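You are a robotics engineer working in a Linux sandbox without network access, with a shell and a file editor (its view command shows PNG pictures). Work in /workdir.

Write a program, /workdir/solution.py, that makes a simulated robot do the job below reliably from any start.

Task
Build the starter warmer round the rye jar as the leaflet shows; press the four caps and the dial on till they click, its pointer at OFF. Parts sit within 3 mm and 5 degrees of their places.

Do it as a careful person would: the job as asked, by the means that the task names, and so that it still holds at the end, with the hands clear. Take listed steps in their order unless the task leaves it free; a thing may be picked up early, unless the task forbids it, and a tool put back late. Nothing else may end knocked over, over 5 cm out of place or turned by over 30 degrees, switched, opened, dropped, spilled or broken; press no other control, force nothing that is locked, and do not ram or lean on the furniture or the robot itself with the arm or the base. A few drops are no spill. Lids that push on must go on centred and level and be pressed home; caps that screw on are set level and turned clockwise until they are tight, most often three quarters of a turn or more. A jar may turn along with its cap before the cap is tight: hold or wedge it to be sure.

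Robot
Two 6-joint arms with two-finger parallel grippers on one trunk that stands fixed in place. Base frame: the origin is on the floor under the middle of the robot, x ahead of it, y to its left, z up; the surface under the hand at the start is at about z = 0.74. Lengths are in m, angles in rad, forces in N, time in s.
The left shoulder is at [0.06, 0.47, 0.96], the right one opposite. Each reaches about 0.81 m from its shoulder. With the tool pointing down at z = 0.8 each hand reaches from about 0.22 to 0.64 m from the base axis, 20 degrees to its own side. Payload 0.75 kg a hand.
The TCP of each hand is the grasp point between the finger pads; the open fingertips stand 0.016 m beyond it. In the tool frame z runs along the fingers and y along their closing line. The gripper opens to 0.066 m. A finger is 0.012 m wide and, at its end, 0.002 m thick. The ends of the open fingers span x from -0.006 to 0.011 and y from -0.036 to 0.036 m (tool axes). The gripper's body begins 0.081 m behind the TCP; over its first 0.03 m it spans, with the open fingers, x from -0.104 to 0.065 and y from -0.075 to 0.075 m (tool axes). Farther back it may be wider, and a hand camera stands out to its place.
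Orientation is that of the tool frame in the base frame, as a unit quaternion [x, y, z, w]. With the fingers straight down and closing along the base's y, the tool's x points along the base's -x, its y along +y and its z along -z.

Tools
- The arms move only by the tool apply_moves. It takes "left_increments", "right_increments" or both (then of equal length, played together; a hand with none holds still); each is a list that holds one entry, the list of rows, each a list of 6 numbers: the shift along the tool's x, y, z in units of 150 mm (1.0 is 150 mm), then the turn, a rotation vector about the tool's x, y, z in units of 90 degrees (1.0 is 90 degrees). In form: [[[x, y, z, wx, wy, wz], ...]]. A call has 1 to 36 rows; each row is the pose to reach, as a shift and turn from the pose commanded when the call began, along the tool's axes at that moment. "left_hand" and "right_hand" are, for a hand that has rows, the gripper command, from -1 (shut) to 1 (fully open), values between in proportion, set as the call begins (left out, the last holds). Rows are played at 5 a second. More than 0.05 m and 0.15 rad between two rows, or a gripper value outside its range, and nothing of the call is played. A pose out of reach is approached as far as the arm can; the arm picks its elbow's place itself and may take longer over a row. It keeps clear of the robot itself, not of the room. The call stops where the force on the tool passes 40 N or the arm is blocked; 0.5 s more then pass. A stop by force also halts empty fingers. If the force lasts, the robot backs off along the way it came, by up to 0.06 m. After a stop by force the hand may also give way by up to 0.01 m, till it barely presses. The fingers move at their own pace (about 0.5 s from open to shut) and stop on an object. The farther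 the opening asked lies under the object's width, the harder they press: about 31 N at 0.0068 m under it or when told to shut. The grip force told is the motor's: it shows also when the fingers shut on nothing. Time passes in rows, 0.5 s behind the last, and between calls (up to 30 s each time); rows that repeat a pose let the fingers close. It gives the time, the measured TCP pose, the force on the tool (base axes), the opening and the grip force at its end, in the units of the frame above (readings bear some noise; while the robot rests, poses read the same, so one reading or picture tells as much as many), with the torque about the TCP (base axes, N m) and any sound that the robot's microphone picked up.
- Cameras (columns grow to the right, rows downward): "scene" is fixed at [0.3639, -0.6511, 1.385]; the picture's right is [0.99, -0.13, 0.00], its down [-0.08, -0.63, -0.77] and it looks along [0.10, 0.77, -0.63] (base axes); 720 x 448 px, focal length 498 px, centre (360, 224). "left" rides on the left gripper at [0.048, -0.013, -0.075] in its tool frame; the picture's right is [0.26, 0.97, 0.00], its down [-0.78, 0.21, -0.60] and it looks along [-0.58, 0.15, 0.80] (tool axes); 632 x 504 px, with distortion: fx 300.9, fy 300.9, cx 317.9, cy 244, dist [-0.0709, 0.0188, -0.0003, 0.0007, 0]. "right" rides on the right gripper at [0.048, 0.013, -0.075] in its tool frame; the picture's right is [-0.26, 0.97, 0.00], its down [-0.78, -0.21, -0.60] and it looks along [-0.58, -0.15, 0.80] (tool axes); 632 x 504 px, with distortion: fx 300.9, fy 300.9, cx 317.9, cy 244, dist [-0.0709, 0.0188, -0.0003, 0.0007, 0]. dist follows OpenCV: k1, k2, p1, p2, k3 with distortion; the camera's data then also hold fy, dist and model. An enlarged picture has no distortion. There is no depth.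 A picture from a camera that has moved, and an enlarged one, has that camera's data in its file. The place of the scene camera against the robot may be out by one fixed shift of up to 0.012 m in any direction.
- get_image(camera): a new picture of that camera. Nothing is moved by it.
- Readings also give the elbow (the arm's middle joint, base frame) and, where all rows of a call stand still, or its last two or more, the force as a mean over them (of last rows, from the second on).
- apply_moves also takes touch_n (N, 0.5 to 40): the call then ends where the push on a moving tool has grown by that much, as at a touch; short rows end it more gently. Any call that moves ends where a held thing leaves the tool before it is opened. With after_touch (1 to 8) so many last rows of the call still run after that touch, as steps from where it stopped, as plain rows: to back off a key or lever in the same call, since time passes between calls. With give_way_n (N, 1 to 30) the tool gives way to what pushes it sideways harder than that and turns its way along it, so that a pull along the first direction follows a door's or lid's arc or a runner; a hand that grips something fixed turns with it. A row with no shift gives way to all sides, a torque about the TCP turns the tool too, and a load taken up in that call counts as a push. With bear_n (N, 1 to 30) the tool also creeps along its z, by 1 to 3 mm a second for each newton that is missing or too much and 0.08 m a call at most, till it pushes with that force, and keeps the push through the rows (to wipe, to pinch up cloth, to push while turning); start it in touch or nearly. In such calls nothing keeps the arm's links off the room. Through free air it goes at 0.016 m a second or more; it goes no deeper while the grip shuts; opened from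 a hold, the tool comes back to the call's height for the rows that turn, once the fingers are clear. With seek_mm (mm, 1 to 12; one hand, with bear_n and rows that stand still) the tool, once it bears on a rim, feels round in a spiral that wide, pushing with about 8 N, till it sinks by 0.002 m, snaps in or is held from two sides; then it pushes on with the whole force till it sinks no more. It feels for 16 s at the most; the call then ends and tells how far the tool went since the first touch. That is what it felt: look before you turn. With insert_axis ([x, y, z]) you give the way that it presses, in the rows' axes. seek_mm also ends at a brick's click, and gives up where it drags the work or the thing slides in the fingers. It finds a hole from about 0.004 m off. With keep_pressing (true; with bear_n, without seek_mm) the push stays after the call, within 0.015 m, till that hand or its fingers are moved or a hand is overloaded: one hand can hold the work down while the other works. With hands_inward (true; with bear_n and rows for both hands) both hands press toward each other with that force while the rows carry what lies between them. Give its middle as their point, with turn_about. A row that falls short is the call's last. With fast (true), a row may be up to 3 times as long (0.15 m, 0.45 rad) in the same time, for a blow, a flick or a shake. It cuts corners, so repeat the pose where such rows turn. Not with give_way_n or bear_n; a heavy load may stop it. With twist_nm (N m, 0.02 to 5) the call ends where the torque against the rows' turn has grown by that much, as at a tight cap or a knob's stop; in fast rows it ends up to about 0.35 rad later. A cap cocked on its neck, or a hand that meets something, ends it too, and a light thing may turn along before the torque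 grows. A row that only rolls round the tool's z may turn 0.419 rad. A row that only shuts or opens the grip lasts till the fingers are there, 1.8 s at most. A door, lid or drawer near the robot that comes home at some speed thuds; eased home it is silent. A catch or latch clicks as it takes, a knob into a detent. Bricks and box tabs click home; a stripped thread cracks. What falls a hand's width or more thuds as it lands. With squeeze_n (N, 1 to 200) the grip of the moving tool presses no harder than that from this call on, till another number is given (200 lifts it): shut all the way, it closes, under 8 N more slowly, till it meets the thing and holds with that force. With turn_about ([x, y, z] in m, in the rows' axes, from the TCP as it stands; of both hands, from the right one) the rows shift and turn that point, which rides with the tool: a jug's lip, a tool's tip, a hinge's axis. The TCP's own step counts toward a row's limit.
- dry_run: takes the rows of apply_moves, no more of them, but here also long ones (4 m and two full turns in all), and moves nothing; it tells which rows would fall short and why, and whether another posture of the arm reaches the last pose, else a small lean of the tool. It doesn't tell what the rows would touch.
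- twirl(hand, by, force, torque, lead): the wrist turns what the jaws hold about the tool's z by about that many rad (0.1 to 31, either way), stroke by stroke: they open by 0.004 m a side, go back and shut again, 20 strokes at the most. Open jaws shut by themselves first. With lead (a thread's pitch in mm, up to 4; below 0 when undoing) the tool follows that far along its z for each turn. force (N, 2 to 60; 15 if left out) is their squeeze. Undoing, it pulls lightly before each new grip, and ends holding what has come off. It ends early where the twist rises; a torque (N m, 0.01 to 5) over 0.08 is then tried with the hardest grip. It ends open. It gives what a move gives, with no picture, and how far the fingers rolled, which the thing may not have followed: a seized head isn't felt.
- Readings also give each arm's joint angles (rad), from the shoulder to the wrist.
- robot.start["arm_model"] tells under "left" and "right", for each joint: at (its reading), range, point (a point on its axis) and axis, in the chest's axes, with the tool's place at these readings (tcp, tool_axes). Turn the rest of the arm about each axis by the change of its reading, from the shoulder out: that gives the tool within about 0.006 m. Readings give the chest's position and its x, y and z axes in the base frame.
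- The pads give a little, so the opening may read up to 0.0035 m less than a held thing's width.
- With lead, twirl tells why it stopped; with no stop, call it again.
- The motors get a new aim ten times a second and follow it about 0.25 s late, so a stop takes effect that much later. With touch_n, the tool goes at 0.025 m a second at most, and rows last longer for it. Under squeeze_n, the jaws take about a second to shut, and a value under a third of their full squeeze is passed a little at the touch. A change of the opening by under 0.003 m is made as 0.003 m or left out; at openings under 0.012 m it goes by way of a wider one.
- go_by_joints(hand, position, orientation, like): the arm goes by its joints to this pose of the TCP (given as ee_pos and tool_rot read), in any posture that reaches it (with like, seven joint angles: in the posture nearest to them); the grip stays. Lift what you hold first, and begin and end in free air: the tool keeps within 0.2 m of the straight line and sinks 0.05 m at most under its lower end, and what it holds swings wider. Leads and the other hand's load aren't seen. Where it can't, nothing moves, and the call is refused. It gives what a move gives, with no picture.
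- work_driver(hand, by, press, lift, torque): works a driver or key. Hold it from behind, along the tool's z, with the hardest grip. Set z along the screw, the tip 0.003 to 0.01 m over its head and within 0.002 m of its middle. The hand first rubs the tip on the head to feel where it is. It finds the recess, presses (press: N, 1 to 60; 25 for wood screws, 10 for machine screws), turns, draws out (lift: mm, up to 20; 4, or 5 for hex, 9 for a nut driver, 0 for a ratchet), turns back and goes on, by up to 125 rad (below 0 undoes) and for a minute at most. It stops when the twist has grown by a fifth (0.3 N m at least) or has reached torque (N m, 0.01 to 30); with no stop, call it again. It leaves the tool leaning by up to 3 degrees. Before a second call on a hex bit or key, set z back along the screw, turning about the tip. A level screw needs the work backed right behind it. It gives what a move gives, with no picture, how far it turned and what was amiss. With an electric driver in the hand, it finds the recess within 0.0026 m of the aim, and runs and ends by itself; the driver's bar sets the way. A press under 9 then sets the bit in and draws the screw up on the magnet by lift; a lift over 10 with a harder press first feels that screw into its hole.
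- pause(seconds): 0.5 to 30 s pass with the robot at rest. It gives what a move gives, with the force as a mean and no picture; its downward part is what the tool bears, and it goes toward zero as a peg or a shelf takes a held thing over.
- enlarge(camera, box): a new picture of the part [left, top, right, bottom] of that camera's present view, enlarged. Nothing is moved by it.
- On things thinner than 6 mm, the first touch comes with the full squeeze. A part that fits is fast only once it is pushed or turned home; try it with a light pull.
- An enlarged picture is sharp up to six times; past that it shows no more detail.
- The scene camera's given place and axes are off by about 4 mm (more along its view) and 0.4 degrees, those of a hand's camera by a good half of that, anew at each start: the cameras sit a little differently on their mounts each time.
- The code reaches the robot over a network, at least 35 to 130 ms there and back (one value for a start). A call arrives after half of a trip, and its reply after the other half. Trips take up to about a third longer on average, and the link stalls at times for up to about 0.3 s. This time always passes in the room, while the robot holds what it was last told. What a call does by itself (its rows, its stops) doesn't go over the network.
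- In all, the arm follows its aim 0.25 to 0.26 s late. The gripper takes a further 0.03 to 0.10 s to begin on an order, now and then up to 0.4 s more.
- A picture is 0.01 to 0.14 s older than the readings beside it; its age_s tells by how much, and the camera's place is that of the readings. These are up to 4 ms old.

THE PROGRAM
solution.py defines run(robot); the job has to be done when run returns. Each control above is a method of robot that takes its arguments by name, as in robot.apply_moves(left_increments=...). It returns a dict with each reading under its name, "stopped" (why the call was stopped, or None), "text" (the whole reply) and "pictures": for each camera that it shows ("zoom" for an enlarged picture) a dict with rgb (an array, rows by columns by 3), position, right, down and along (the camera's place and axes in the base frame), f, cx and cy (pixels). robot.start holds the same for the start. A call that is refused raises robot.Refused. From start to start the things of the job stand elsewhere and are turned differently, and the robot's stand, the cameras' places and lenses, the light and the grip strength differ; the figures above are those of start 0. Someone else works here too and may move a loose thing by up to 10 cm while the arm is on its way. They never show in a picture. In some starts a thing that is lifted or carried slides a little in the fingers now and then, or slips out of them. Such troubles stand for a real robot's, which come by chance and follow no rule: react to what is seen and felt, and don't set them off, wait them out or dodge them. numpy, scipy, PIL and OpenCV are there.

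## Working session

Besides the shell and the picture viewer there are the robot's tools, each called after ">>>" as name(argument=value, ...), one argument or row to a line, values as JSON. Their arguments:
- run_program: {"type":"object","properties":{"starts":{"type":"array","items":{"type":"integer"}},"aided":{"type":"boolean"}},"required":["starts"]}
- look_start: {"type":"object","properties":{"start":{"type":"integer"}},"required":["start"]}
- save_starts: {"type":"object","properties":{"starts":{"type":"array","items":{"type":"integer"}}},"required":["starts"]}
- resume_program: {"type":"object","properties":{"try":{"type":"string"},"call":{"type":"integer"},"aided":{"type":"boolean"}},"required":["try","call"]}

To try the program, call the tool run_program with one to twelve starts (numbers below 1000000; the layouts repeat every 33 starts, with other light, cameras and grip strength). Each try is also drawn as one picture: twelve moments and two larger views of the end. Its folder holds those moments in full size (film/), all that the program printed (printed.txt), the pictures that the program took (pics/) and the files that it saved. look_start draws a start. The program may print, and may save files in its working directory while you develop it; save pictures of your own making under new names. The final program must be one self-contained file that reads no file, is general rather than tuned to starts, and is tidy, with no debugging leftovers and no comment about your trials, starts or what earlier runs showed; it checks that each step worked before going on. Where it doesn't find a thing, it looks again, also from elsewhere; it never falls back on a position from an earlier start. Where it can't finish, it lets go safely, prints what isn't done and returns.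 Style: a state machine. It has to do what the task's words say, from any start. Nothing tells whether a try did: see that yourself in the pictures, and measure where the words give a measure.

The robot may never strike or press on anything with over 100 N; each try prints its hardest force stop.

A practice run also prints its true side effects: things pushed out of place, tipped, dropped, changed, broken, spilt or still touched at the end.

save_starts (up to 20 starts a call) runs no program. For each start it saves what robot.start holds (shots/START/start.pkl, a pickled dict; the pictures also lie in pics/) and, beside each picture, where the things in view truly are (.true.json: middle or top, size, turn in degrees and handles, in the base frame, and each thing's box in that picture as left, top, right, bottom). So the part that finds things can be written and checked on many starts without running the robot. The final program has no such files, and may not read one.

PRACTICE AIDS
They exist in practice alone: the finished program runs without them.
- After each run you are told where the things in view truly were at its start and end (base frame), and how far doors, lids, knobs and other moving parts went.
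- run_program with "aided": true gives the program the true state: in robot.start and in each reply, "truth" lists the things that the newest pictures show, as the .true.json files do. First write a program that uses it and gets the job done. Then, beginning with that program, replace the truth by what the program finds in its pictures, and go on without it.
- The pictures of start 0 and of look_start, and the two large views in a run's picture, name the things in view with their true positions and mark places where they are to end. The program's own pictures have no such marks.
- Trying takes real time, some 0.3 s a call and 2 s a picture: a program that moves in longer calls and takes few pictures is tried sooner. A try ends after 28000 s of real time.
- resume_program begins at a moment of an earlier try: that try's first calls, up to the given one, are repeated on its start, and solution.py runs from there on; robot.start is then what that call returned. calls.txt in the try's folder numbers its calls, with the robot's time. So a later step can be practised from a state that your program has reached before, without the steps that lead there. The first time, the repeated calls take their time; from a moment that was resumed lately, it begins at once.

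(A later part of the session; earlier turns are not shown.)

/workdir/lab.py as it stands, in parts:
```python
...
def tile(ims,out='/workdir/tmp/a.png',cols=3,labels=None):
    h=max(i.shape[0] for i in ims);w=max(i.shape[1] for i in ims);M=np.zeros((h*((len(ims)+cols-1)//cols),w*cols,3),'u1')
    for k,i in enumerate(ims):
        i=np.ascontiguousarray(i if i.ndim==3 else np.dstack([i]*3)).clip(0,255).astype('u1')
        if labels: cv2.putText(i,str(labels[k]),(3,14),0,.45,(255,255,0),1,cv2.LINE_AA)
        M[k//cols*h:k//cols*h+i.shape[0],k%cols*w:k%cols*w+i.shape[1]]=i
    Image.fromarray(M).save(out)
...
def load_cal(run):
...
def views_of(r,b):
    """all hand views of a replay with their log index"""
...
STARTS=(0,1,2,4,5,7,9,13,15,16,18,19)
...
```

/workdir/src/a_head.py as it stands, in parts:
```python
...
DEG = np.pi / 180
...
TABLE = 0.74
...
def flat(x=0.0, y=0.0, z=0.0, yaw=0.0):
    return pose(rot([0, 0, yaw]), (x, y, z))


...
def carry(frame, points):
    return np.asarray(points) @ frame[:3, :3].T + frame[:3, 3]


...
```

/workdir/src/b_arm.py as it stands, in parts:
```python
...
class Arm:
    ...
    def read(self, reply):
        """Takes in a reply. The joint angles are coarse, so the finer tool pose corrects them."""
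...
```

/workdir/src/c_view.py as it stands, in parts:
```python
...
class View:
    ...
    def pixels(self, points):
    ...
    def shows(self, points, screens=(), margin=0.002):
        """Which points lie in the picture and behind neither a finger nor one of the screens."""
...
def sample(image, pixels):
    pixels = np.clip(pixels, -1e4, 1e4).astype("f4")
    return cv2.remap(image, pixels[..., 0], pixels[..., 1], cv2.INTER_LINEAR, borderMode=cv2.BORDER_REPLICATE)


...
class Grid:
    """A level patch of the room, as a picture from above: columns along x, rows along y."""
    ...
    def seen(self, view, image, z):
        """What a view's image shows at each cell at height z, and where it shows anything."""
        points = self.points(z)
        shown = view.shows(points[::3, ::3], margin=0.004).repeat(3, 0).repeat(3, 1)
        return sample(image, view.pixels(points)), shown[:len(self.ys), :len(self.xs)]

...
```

```bash
cd /workdir && cat dev.py lab.py exp/r_cal.py mont.py; ls exp runs | head -100
```

```text
# ================================================================ development harness
import pickle as _pk, time as _tm, os as _os, traceback as _tb
class Logged:
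    def __init__(s, robot):
        s._r = robot; s.start = robot.start; s.Refused = robot.Refused; s.log = []; s.truth = robot.start.get('truth')
        s.log.append(('start', {}, s._slim(robot.start), 0))
    def _slim(s, r):
        d = {a: b for a, b in r.items() if a != 'pictures'}
        d['pictures'] = {c: {a: b for a, b in p.items() if a != 'rgb'} for c, p in r.get('pictures', {}).items()}
        return d
    def __getattr__(s, name):
        if name.startswith('_'): raise AttributeError(name)
        def call(**k):
            t = _tm.time()
            try: r = getattr(s._r, name)(**k)
            except s.Refused as e:
                s.log.append((name, k, {'refused': str(e)}, 0)); print('REFUSED', e); raise
            s.log.append((name, k, s._slim(r), _tm.time() - t))
            if r.get('truth'): s.truth = r['truth']
            extra = [l for l in r['text'].split('\n') if not l.startswith(('time_s', 'left_', 'right_', 'chest', 'left joints', 'right joints', 'taken')) and 'of its own' not in l]
            if extra: print('   [%d %.1fs]' % (len(s.log) - 1, r.get('time_s', 0)), ' | '.join(extra)[:400])
            return r
        return call
    def save(s):
        _pk.dump(s.log, open('log.pkl', 'wb'))
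def run(robot):
    robot = Logged(robot)
    np.set_printoptions(precision=4, suppress=True, linewidth=200)
    try: dev_run(robot)
    except Exception: print('\n'.join(l for l in _tb.format_exc().split('\n') if '~~' not in l and '^^' not in l)[-900:])
    finally: robot.save()
"""offline helpers: exec(open('/workdir/lab.py').read())"""
import glob as _g, pickle, sys, json, time
for _f in sorted(_g.glob('/workdir/src/*.py')): exec(compile(open(_f).read(),_f,'exec'))
from PIL import Image, ImageDraw
np.set_printoptions(precision=3,suppress=True,linewidth=200)
def overlay(view,items,k=1,im=None):
    im=cv2.resize(view.rgb,None,fx=k,fy=k,interpolation=cv2.INTER_CUBIC) if im is None else im
    for pts,col in items:
        for u in view.pixels(np.asarray(pts).reshape(-1,3)):
            if np.all(abs(u)<5e3): cv2.circle(im,tuple(int(a) for a in np.round(((u+.5)*k-.5)*16)),16,col,-1,cv2.LINE_AA,4)
    return im
def wire(solid,n=12):
    h=ConvexHull(solid.corners);P=[]
    for i,s in enumerate(h.simplices):
        for j,nb in enumerate(h.neighbors[i]):
            if nb>i and abs(h.equations[i,:3]@h.equations[nb,:3])<.9999:
                a,b=solid.corners[np.delete(s,j)];P.append(a+np.linspace(0,1,n)[:,None]*(b-a))
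    return np.vstack(P)
def tile(ims,out='/workdir/tmp/a.png',cols=3,labels=None):
    h=max(i.shape[0] for i in ims);w=max(i.shape[1] for i in ims);M=np.zeros((h*((len(ims)+cols-1)//cols),w*cols,3),'u1')
    for k,i in enumerate(ims):
        i=np.ascontiguousarray(i if i.ndim==3 else np.dstack([i]*3)).clip(0,255).astype('u1')
        if labels: cv2.putText(i,str(labels[k]),(3,14),0,.45,(255,255,0),1,cv2.LINE_AA)
        M[k//cols*h:k//cols*h+i.shape[0],k%cols*w:k%cols*w+i.shape[1]]=i
    Image.fromarray(M).save(out)
class Replay:
    """plays back a logged run"""
    class Refused(Exception): pass
    def __init__(s,run):
        s.dir=f'/workdir/runs/{run}';s.log=pickle.load(open(s.dir+'/log.pkl','rb'));s.i=0
        files=sorted((f for f in _g.glob(s.dir+'/pics/*.png') if '/000_' not in f),key=lambda f:int(f.split('/')[-1].split('_')[0]))
        s.files={}
        idx=[i for i,l in enumerate(s.log) if i and l[2].get('pictures')]
        for i,f in zip(idx[::-1],files[::-1]): s.files[i]=f
        s.start=s.reply(0);s.truth=s.start.get('truth')
    def reply(s,i):
        r=dict(s.log[i][2])
        if 'refused' in r: raise s.Refused(r['refused'])
        r['pictures']={c:dict(p,rgb=np.array(Image.open(s.files[i] if i else f'{s.dir}/pics/000_{c}.png').convert('RGB'))) for c,p in r['pictures'].items() if i or _g.glob(f'{s.dir}/pics/000_{c}.png')}
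        return r
    def __getattr__(s,name):
        if name.startswith('_'): raise AttributeError(name)
        def call(**k):
            s.i+=1
            if s.i>=len(s.log) or s.log[s.i][0]!=name: raise EOFError(f'replay ends at {s.i}: {name}')
            return s.reply(s.i)
        return call
def truth(start):
    seen={}
    for c in('scene','left','right'):
        for t in json.load(open(f'/workdir/shots/{start}/pics/000_{c}.true.json'))['things']: seen[(t['name'],tuple(t['centre']))]=t
    return list(seen.values())
class Shot:
    def __init__(s,n): s.start=pickle.load(open(f'/workdir/shots/{n}/start.pkl','rb'))
def load_cal(run):
    r=Replay(run);c=pickle.load(open(r.dir+'/cal.pkl','rb'));b=Bench(r);b.base=c['base']
    if 'errors' not in c:
        b.sightings=[(b.left if s[0]=='left' else b.right,)+s[1:] for s in c['sight']];b.base[2,3]=BASE_TOP
        for a in b.arms:a.correct(np.r_[c['cal'][a.name][0],np.zeros(11)])
        b.calibrate();m=b.calibrate();print(run,np.sqrt((m**2).mean(1)).round(1),carry(b.base,[0,-.0285,0])-[t for t in c['truth'] if t['name']=='warmer base'][0]['centre'])
        c['errors']=[a.errors for a in b.arms];c['base']=b.base;pickle.dump(c,open(r.dir+'/cal.pkl','wb'))
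    for a,e in zip(b.arms,c['errors']):a.correct(e)
    return r,b,c
def views_of(r,b):
    """all hand views of a replay with their log index"""
    out=[]
    for i,l in enumerate(r.log):
        if 'left_ee_pos' in l[2]:
            for a in b.arms:a.read(l[2])
        elif l[0] in('get_image','enlarge') and l[1]['camera']!='scene':
            a=b.left if l[1]['camera']=='left' else b.right
            v=View(list(r.reply(i)['pictures'].values())[0],a);v.index=i;v.zoom=l[0]=='enlarge';out.append(v)
    return out
STARTS=(0,1,2,4,5,7,9,13,15,16,18,19)
def rectify(v,F,half,size=440,step=5,gamma=1,label=''):
    res=2*half/size;s=(np.arange(size)-size/2+.5)*res;X,Y=np.meshgrid(s,-s)
    im=sample(v.rgb,v.pixels(carry(F,np.stack([X,Y,0*X],-1))));im=(255*(im/255)**gamma).astype('u1');o=im.copy()
    for m in range(-int(half*1e3/step)*step,int(half*1e3)+1,step):
        u=int(round(size/2+m*1e-3/res-.5));cv2.line(o,(u,0),(u,size),(255,0,0));cv2.line(o,(0,size-1-u),(size,size-1-u),(255,0,0))
        cv2.putText(im,str(m),(u-6,size-3),0,.35,(0,0,255));cv2.putText(im,str(m),(0,size-u+3),0,.35,(0,0,255))
    im=cv2.addWeighted(im,.7,o,.3,0);cv2.putText(im,label,(30,14),0,.45,(255,255,0),1,cv2.LINE_AA);return im
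def upright(v,c):
    d=unit((np.array(c)-v.eye)*[1,1,0]);return pose(np.stack([np.cross(d,UP),UP,-d],1),c)
def dev_run(robot):
    b=Bench(robot)
    b.park(b.right)
    b.search_base()
    T={}
    def note():
        for t in robot.truth: T[(t['name'],round(t['centre'][0]*200),round(t['centre'][1]*200))]=t
    note();tags={}
    for arm in b.arms:
        m=b.sight_base(arm)
        print(arm.name,'off',(arm.offsets*1e3).round(),'n',len(m),'rms %.1f'%np.sqrt((m**2).mean(1)).max(),end=' ')
        spots=((.33,.05),(.55,.05),(.66,.15),(.6,.33),(.35,.33)) if arm.side>0 else ((.33,-.02),(.55,-.02),(.62,-.25),(.38,-.25))
        for x,y in spots:
            b.face(arm,np.array([x,y,TABLE]),.38,.08,0,-arm.bearing((x,y)),opening=WIDEST)
            v=b.picture(arm);note();tags[len(robot.log)-1]='survey'
        cnt={}
        for t in list(T.values()):
            c=np.array(t['centre']);n=t['name'];s=np.array(t['size'])
            if (c[1]>0)!=(arm.side>0) or c[1]>.47 or not any(k in n for k in('plate','rye starter','corner post','pane','top frame','warmer lid','post cap','dial')):continue
            cnt[n]=cnt.get(n,0)+1
            if cnt[n]>2:continue
            top=c+[0,0,s[2]/2]
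            for turn in((0,) if cnt[n]>1 else(0,-arm.side*1.2)):
                if b.face(arm,top,1.01-top[2],.05,turn/2,turn):
                    b.picture(arm,slab(s[0]/2,s[1]/2,-s[2]/2,s[2]/2).at(flat(*c,t['yaw']*DEG)).corners,.015);tags[len(robot.log)-1]=t
        b.park(arm)
    robot.get_image(camera='scene')
    print('base centre',carry(b.base,[0,-.0285,0]),yaw_of(b.base)/DEG)
    _pk.dump(dict(cal={a.name:(a.offsets,a.mount) for a in b.arms},base=b.base,tags=tags,truth=list(T.values()),sight=[(s[0].name,)+s[1:] for s in b.sightings]),open('cal.pkl','wb'))
import sys
from PIL import Image, ImageDraw
def mont(files,out,cols=2,scale=1.0,labels=None):
    ims=[Image.open(f).convert('RGB') for f in files]
    w=int(max(i.width for i in ims)*scale);h=int(max(i.height for i in ims)*scale)
    rows=(len(ims)+cols-1)//cols
    M=Image.new('RGB',(w*cols,h*rows))
    for k,i in enumerate(ims):
        i=i.resize((int(i.width*scale),int(i.height*scale)),Image.LANCZOS)
        ImageDraw.Draw(i).text((3,3),labels[k] if labels else files[k][-34:],fill=(255,255,0))
        M.paste(i,((k%cols)*w,(k//cols)*h))
    M.save(out)
if __name__=='__main__':
    mont(sys.argv[4:],sys.argv[1],int(sys.argv[2]),float(sys.argv[3]))
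exp:
cal1.py
cal2.py
cal3.py
cal4.py
e1.py
e2.py
e3.py
e4.py
fr1.py
fr2.py
kin0.py
lib0.py
lib1.py
r_cal.py
r_geo.py
r_ik.py
r_mot.py
t_base.py
t_fing.py
t_flex.py
t_flex2.py
t_geo.py
t_mos.py
t_mot.py
t_zoom.py
vis0.py

runs:
002_start0
003_start0
004_start0
004_start7
005_start0
005_start13
005_start5
005_start9
006_start0
007_start0
007_start13
008_start13
009_start0
009_start1
009_start13
009_start15
009_start16
009_start18
009_start19
009_start2
009_start4
009_start5
009_start7
009_start9
010_start9
011_start0
011_start5
012_start0
```

View /workdir/start0/pics/000_scene.png

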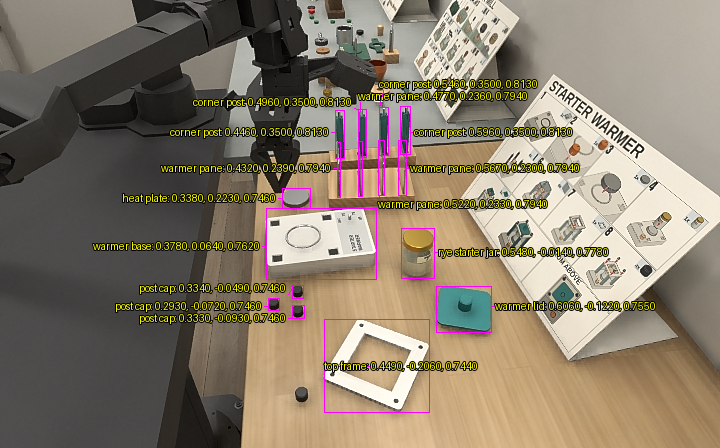

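```bash
cd /workdir && ls tmp | head -80; cat exp/t_mos.py; cat shots/0/pics/000_scene.true.json | head -60; ls runs/002_start0/pics runs/003_start0/pics | head -80
```

```text
a.png
b.png
cal1.pkl
cal3.pkl
exec(open('/workdir/lab.py').read())
ims=[];lab=[]
for n in (0,1,2,4,5,7,9,13,15,16,18,19):
    r,b,c=load_cal(f'009_start{n}');V=[v for v in views_of(r,b) if c['tags'].get(v.index)=='survey']
    g=Grid(.18,.82,-.5,.55,.0017);S=0;W=0
    for v in V:
        im,sh=g.seen(v,v.rgb.astype('f4'),.745)
        P=g.points(.745);w=sh*(((v.eye[2]-.745)/np.linalg.norm(P-v.eye,axis=2))**40+1e-12)
        S=S+im*w[...,None];W=W+w
    M=(S/(W[...,None]+1e-20)).astype('u1').transpose(1,0,2)[::-1,::-1].copy()
    for x in np.arange(.2,.81,.1): cv2.line(M,(0,int((.82-x)/.0017)),(12,int((.82-x)/.0017)),(255,0,0));cv2.putText(M,'%.1f'%x,(14,int((.82-x)/.0017)+4),0,.35,(255,0,0))
    for y in np.arange(-.4,.51,.1): cv2.putText(M,'%.1f'%y,(int((.55-y)/.0017)-10,M.shape[0]-3),0,.35,(255,0,0))
    for s in(1,-1): cv2.circle(M,(int((.55-.47*s)/.0017),int((.82-.06)/.0017)),int(.58/.0017),(0,0,255))
    ims.append(M);lab.append(n)
tile(ims,cols=3,labels=lab)
{"time_s": 0.0, "things": [{"name": "warmer base", "centre": [0.378, 0.064, 0.762], "size": [0.136, 0.193, 0.044], "yaw": 93.0, "tilt": 0, "foot_top_z": [0.74, 0.784], "box": [266, 208, 376, 279]}, {"name": "heat plate", "centre": [0.338, 0.223, 0.746], "size": [0.058, 0.058, 0.012], "yaw": -98.0, "tilt": 0, "foot_top_z": [0.74, 0.752], "box": [282, 188, 310, 208]}, {"name": "rye starter jar", "centre": [0.548, -0.014, 0.778], "size": [0.054, 0.054, 0.076], "yaw": 30.0, "tilt": 0, "foot_top_z": [0.74, 0.816], "box": [401, 228, 434, 278]}, {"name": "corner post", "centre": [0.446, 0.35, 0.813], "size": [0.016, 0.016, 0.134], "yaw": -90.0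, "tilt": 0, "foot_top_z": [0.746, 0.88], "box": [335, 110, 344, 158]}, {"name": "warmer pane", "centre": [0.432, 0.239, 0.794], "size": [0.091, 0.003, 0.096], "yaw": -94.0, "tilt": 0, "foot_top_z": [0.746, 0.842], "box": [337, 142, 340, 197]}, {"name": "corner post", "centre": [0.496, 0.35, 0.813], "size": [0.016, 0.016, 0.134], "yaw": -90.0, "tilt": 0, "foot_top_z": [0.746, 0.88], "box": [358, 109, 366, 157]}, {"name": "warmer pane", "centre": [0.477, 0.236, 0.794], "size": [0.091, 0.003, 0.096], "yaw": -94.0, "tilt": 0, "foot_top_z": [0.746, 0.842], "box": [358, 141, 362, 196]}, {"name": "corner post", "centre": [0.546, 0.35, 0.813], "size": [0.016, 0.016, 0.134], "yaw": -90.0, "tilt": 0, "foot_top_z": [0.746, 0.88], "box": [379, 107, 388, 155]}, {"name": "warmer pane", "centre": [0.522, 0.233, 0.794], "size": [0.091, 0.003, 0.096], "yaw": -94.0, "tilt": 0, "foot_top_z": [0.746, 0.842], "box": [378, 140, 384, 195]}, {"name": "corner post", "centre": [0.596, 0.35, 0.813], "size": [0.016, 0.016, 0.134], "yaw": -90.0, "tilt": 0, "foot_top_z": [0.746, 0.88], "box": [400, 106, 410, 154]}, {"name": "warmer pane", "centre": [0.567, 0.23, 0.794], "size": [0.091, 0.003, 0.096], "yaw": -94.0, "tilt": 0, "foot_top_z": [0.746, 0.842], "box": [398, 140, 406, 195]}, {"name": "top frame", "centre": [0.449, -0.206, 0.744], "size": [0.122, 0.122, 0.008], "yaw": 148.0, "tilt": 0, "foot_top_z": [0.74, 0.748], "box": [324, 319, 429, 412]}, {"name": "warmer lid", "centre": [0.606, -0.122, 0.755], "size": [0.086, 0.086, 0.03], "yaw": 71.0, "tilt": 0, "foot_top_z": [0.74, 0.77], "box": [436, 286, 491, 332]}, {"name": "post cap", "centre": [0.293, -0.072, 0.746], "size": [0.018, 0.018, 0.013], "yaw": -91.0, "tilt": 0, "foot_top_z": [0.74, 0.753], "box": [268, 298, 279, 310]}, {"name": "post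 cap", "centre": [0.334, -0.049, 0.746], "size": [0.018, 0.018, 0.013], "yaw": -169.0, "tilt": 0, "foot_top_z": [0.74, 0.753], "box": [292, 285, 303, 298]}, {"name": "post cap", "centre": [0.333, -0.093, 0.746], "size": [0.018, 0.018, 0.013], "yaw": -34.0, "tilt": 0, "foot_top_z": [0.74, 0.753], "box": [292, 305, 304, 318]}]}runs/002_start0/pics:
000_left.json
000_left.png
000_right.json
000_right.png
000_scene.json
000_scene.png
001_zoom.json
001_zoom.png
002_zoom.json
002_zoom.png
003_zoom.json
003_zoom.png
004_zoom.json
004_zoom.png
005_zoom.json
005_zoom.png
006_zoom.json
006_zoom.png
007_zoom.json
007_zoom.png
008_zoom.json
008_zoom.png
009_zoom.json
009_zoom.png
010_zoom.json
010_zoom.png

runs/003_start0/pics:
000_left.json
000_left.png
000_right.json
000_right.png
000_scene.json
000_scene.png
003_left.json
003_left.png
004_zoom.json
004_zoom.png
007_left.json
007_left.png
008_zoom.json
008_zoom.png
012_left.json
012_left.png
013_zoom.json
013_zoom.png
018_left.json
018_left.png
023_right.json
023_right.png
025_right.json
025_right.png
```

```bash
cd /workdir && python3 mont.py tmp/b.png 4 0.45 runs/002_start0/pics/0{01,02,03,04,05,06,07,08,09,10}_zoom.png && python3 exp/t_mos.py
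```

```text
(no output)
```

View /workdir/tmp/b.png

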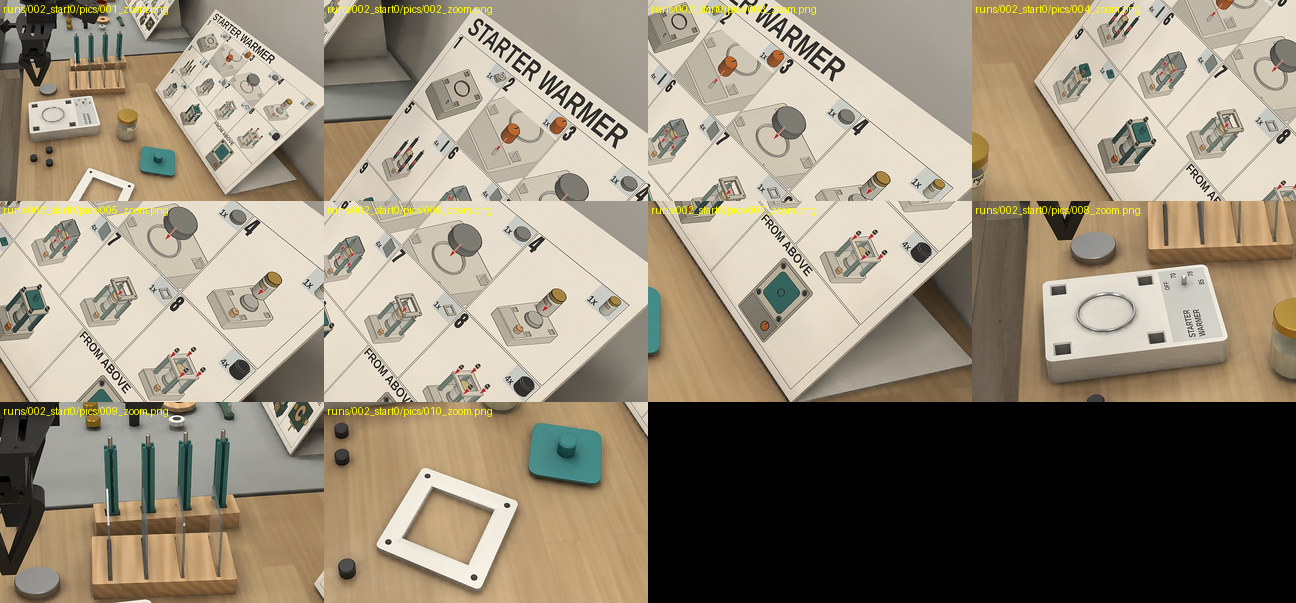

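View /workdir/tmp/a.png

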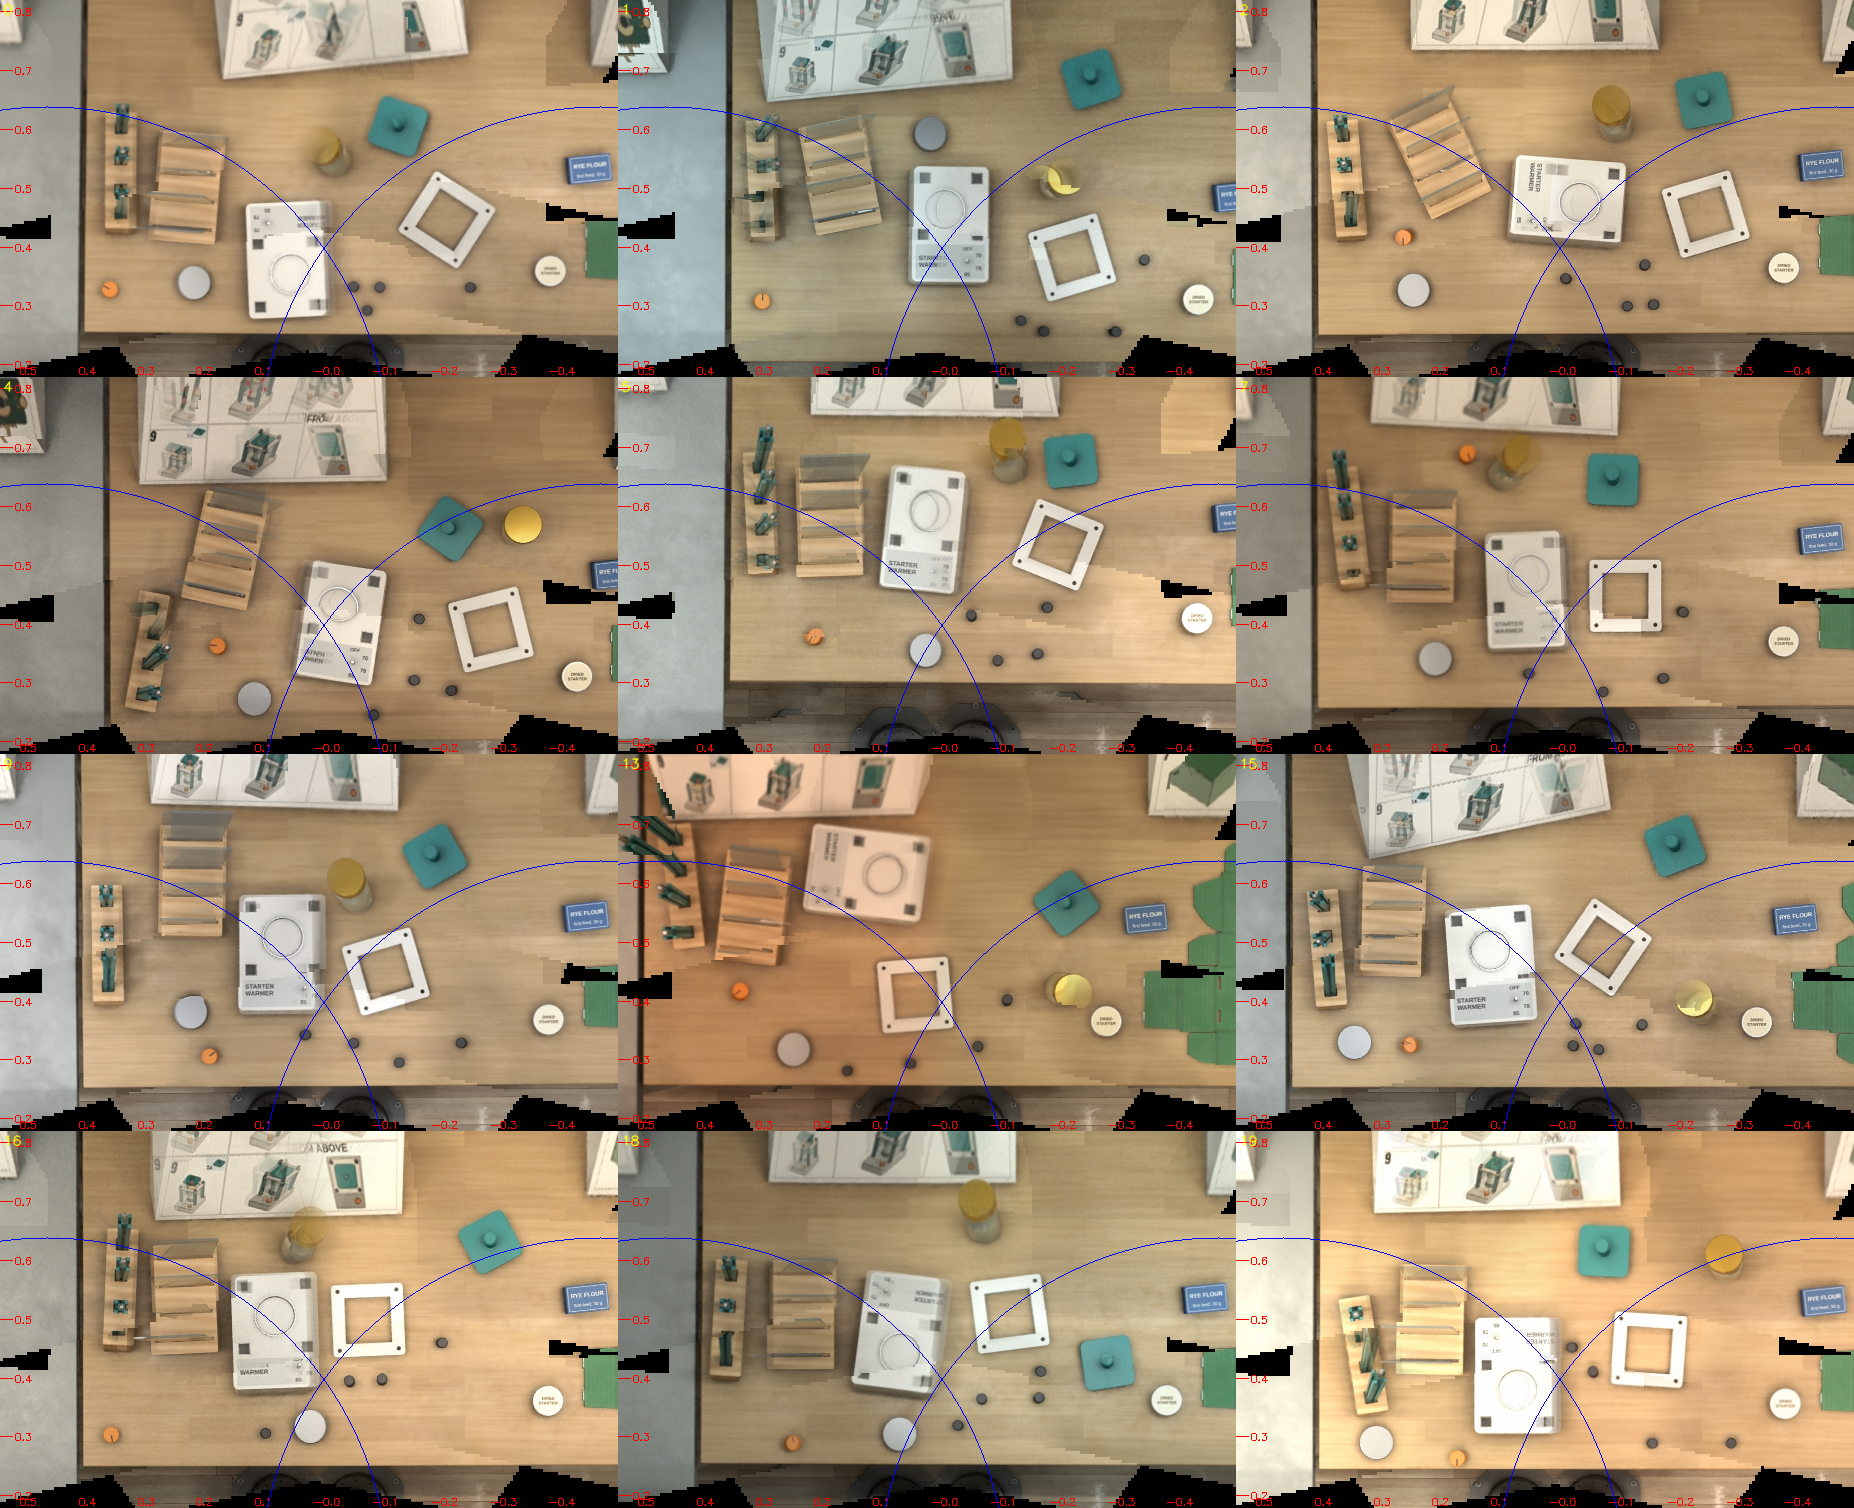

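```bash
cd /workdir && cat > exp/t_crops.py <<'E'
exec(open('/workdir/lab.py').read())
ims=[];lab=[]
for n in (0,13,19):
    r,b,c=load_cal(f'009_start{n}');seen=set()
    V=[v for v in views_of(r,b) if isinstance(c['tags'].get(v.index),dict)]
    for k in ('plate','rye starter','corner post','pane','top frame','warmer lid','post cap'):
        vs=[v for v in V if k in c['tags'][v.index]['name']]
        ims.append(cv2.resize(vs[min(1,len(vs)-1)].rgb,(264,210),interpolation=cv2.INTER_AREA) if vs else np.zeros((210,264,3),'u1'));lab.append(n)
tile(ims,cols=7,labels=lab)
E
python3 exp/t_crops.py; ls runs/010_start9/pics/*.png | wc -l; python3 - <<'E'
exec(open('/workdir/lab.py').read())
fs=sorted(_g.glob('/workdir/runs/010_start9/pics/*zoom.png'))
print(len(fs))
ims=[cv2.resize(np.array(Image.open(f).convert('RGB')),(316,252),interpolation=cv2.INTER_AREA) for f in fs[-24:]]
tile(ims,'/workdir/tmp/b.png',6,[f[-12:-9] for f in fs[-24:]])
E
```

```text
46
42
```

View /workdir/tmp/a.png

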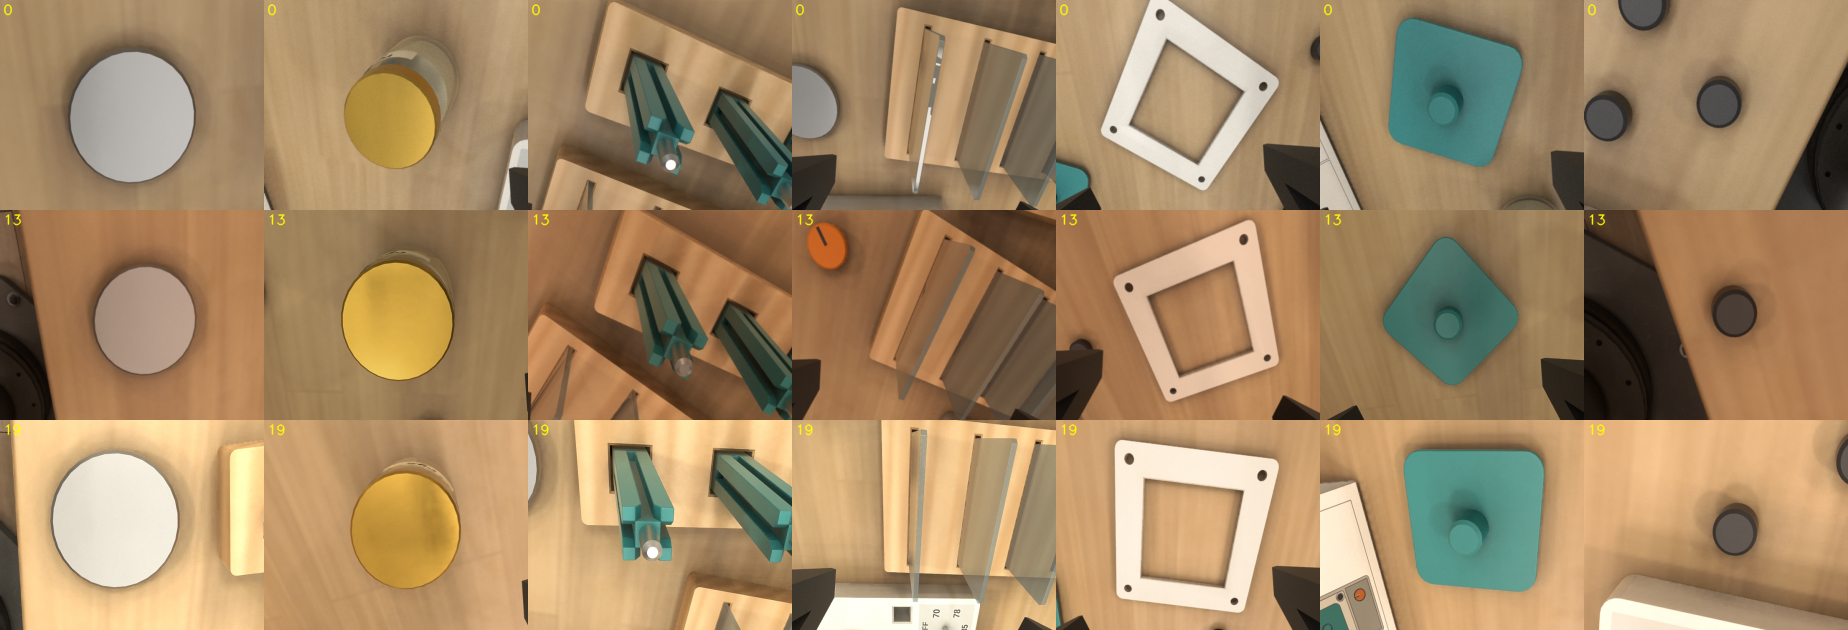

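View /workdir/tmp/b.png

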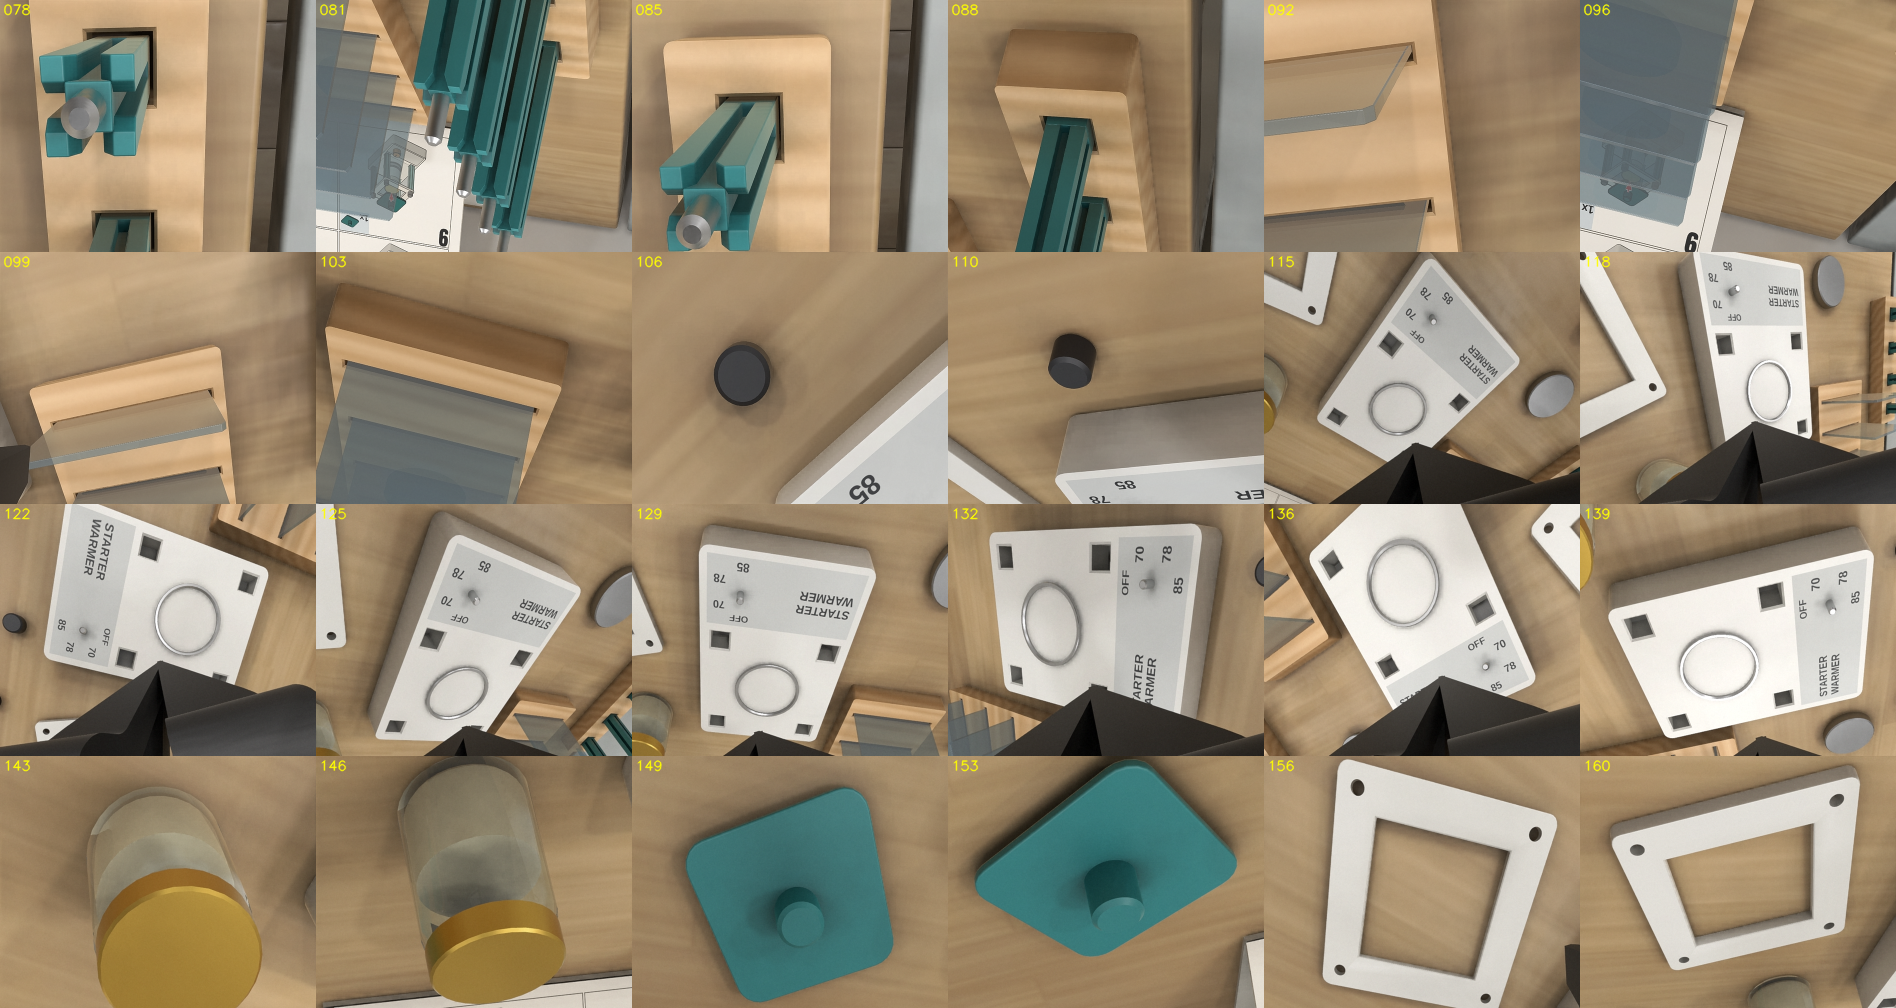

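```bash
cd /workdir && cat > exp/t_col.py <<'E'
exec(open('/workdir/lab.py').read())
from collections import defaultdict
D=defaultdict(list);W=[]
for n in STARTS:
    r,b,c=load_cal(f'009_start{n}');V=[v for v in views_of(r,b) if c['tags'].get(v.index)=='survey']
    g=Grid(.3,.64,-.3,.33,.005)
    for a in b.arms:
        px=[]
        for v in V:
            if v.arm is a:
                im,sh=g.seen(v,v.rgb.astype('f4'),TABLE);px.append(im[sh])
        px=np.vstack(px);wood=np.median(px,0);W.append(wood)
        for v in V:
            if v.arm is not a: continue
            im=cv2.GaussianBlur(v.rgb.astype('f4'),(0,0),1)/wood.astype('f4')
            D['wood'].append(np.log(np.median(g.seen(v,im,TABLE)[0][g.seen(v,im,TABLE)[1]],0)))
            for t in c['truth']:
                off={'heat plate':(0,0,.006),'rye starter jar':(0,0,.038),'post cap':(0,0,.0065),'warmer lid':(.027,0,-.003),'top frame':(.05,0,.004),'corner post':(0,0,0),'warmer base':(0,.03,.01)}.get(t['name'],(0,0,t['size'][2]/2))
                p=carry(flat(*t['centre'],t['yaw']*DEG),[off])
                if v.shows(p,margin=.006)[0] and abs(t['centre'][1])<.47 and t['centre'][0]<.72: D[t['name']].append(np.log(sample(im,v.pixels(p)[None])[0,0]+.02))
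print(np.median(W,0),np.min(W,0),np.max(W,0))
for k,v in D.items():
    v=np.array(v);q=np.c_[v[:,0]-v[:,1],v[:,2]-v[:,1],v[:,1]]
    if len(v)>3: print('%-22s'%k[:22],len(v),*[np.percentile(q[:,i],[3,50,97]).round(2) for i in range(3)])
E
python3 exp/t_col.py
```

```text
[180.652 151.46  114.078] [154.02  127.561  87.   ] [234.49  193.734 139.526]
wood                   108 [-0.01  0.    0.01] [-0.02 -0.    0.02] [-0.08 -0.    0.1 ]
warmer base            45 [-0.19 -0.15 -0.13] [0.21 0.23 0.32] [0.29 0.41 0.49]
heat plate             41 [-0.19 -0.16 -0.14] [0.24 0.26 0.29] [-0.13  0.21  0.35]
rye starter jar        41 [-0.1   0.06  0.09] [-0.61 -0.57 -0.34] [-0.27 -0.17  0.44]
post cap               109 [-0.16 -0.14 -0.03] [0.1  0.25 0.27] [-0.8  -0.59 -0.38]
warmer pane            145 [-0.19 -0.09  0.04] [-0.03  0.11  0.24] [-0.48 -0.17  0.2 ]
corner post            140 [-0.92 -0.57 -0.19] [0.08 0.16 0.24] [-1.31 -0.63 -0.2 ]
warmer lid             45 [-0.94 -0.84 -0.5 ] [0.23 0.25 0.26] [-0.26 -0.12  0.01]
top frame              28 [-0.22 -0.15 -0.11] [0.21 0.23 0.29] [0.32 0.41 0.5 ]
```

```bash
cd /workdir && cat > exp/t_rack.py <<'E'
exec(open('/workdir/lab.py').read())
ims=[];lab=[]
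for n in (0,1,2,4,5,7,9,13,15,16,18,19):
    r,b,c=load_cal(f'009_start{n}');V=[v for v in views_of(r,b) if c['tags'].get(v.index)=='survey' and v.arm is b.left]
    P=np.mean([t['centre'] for t in c['truth'] if t['name']=='warmer pane'],0)
    g=Grid(P[0]-.15,P[0]+.15,P[1]-.15,P[1]+.15,.001);S=[]
    for v in V:
        im,sh=g.seen(v,v.rgb.astype('f4'),.766);S.append(im*sh[...,None])
    S=np.array(S);M=np.take_along_axis(S,S[...,0].argmax(0)[None,...,None],0)[0]
    ims.append(M.transpose(1,0,2)[::-1,::-1]);lab.append(n)
tile(ims,cols=6,labels=lab)
seen={}
for n in STARTS:
    r,b,c=load_cal(f'009_start{n}')
    for t in c['truth']:
        if abs(t['centre'][1])<.52 and t['centre'][0]<.9: seen.setdefault(t['name'],[]).append((n,t['size'],t['centre']))
for k,v in seen.items(): print(k,len(v),v[0])
E
python3 exp/t_rack.py
```

```text
warmer base 12 (0, [0.136, 0.193, 0.044], [0.378, 0.064, 0.762])
heat plate 12 (0, [0.058, 0.058, 0.012], [0.338, 0.223, 0.746])
rye starter jar 12 (0, [0.054, 0.054, 0.076], [0.548, -0.014, 0.778])
corner post 48 (0, [0.016, 0.016, 0.134], [0.446, 0.35, 0.813])
warmer pane 48 (0, [0.091, 0.003, 0.096], [0.432, 0.239, 0.794])
top frame 12 (0, [0.122, 0.122, 0.008], [0.449, -0.206, 0.744])
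warmer lid 12 (0, [0.086, 0.086, 0.03], [0.606, -0.122, 0.755])
post cap 37 (0, [0.018, 0.018, 0.013], [0.293, -0.072, 0.746])
```

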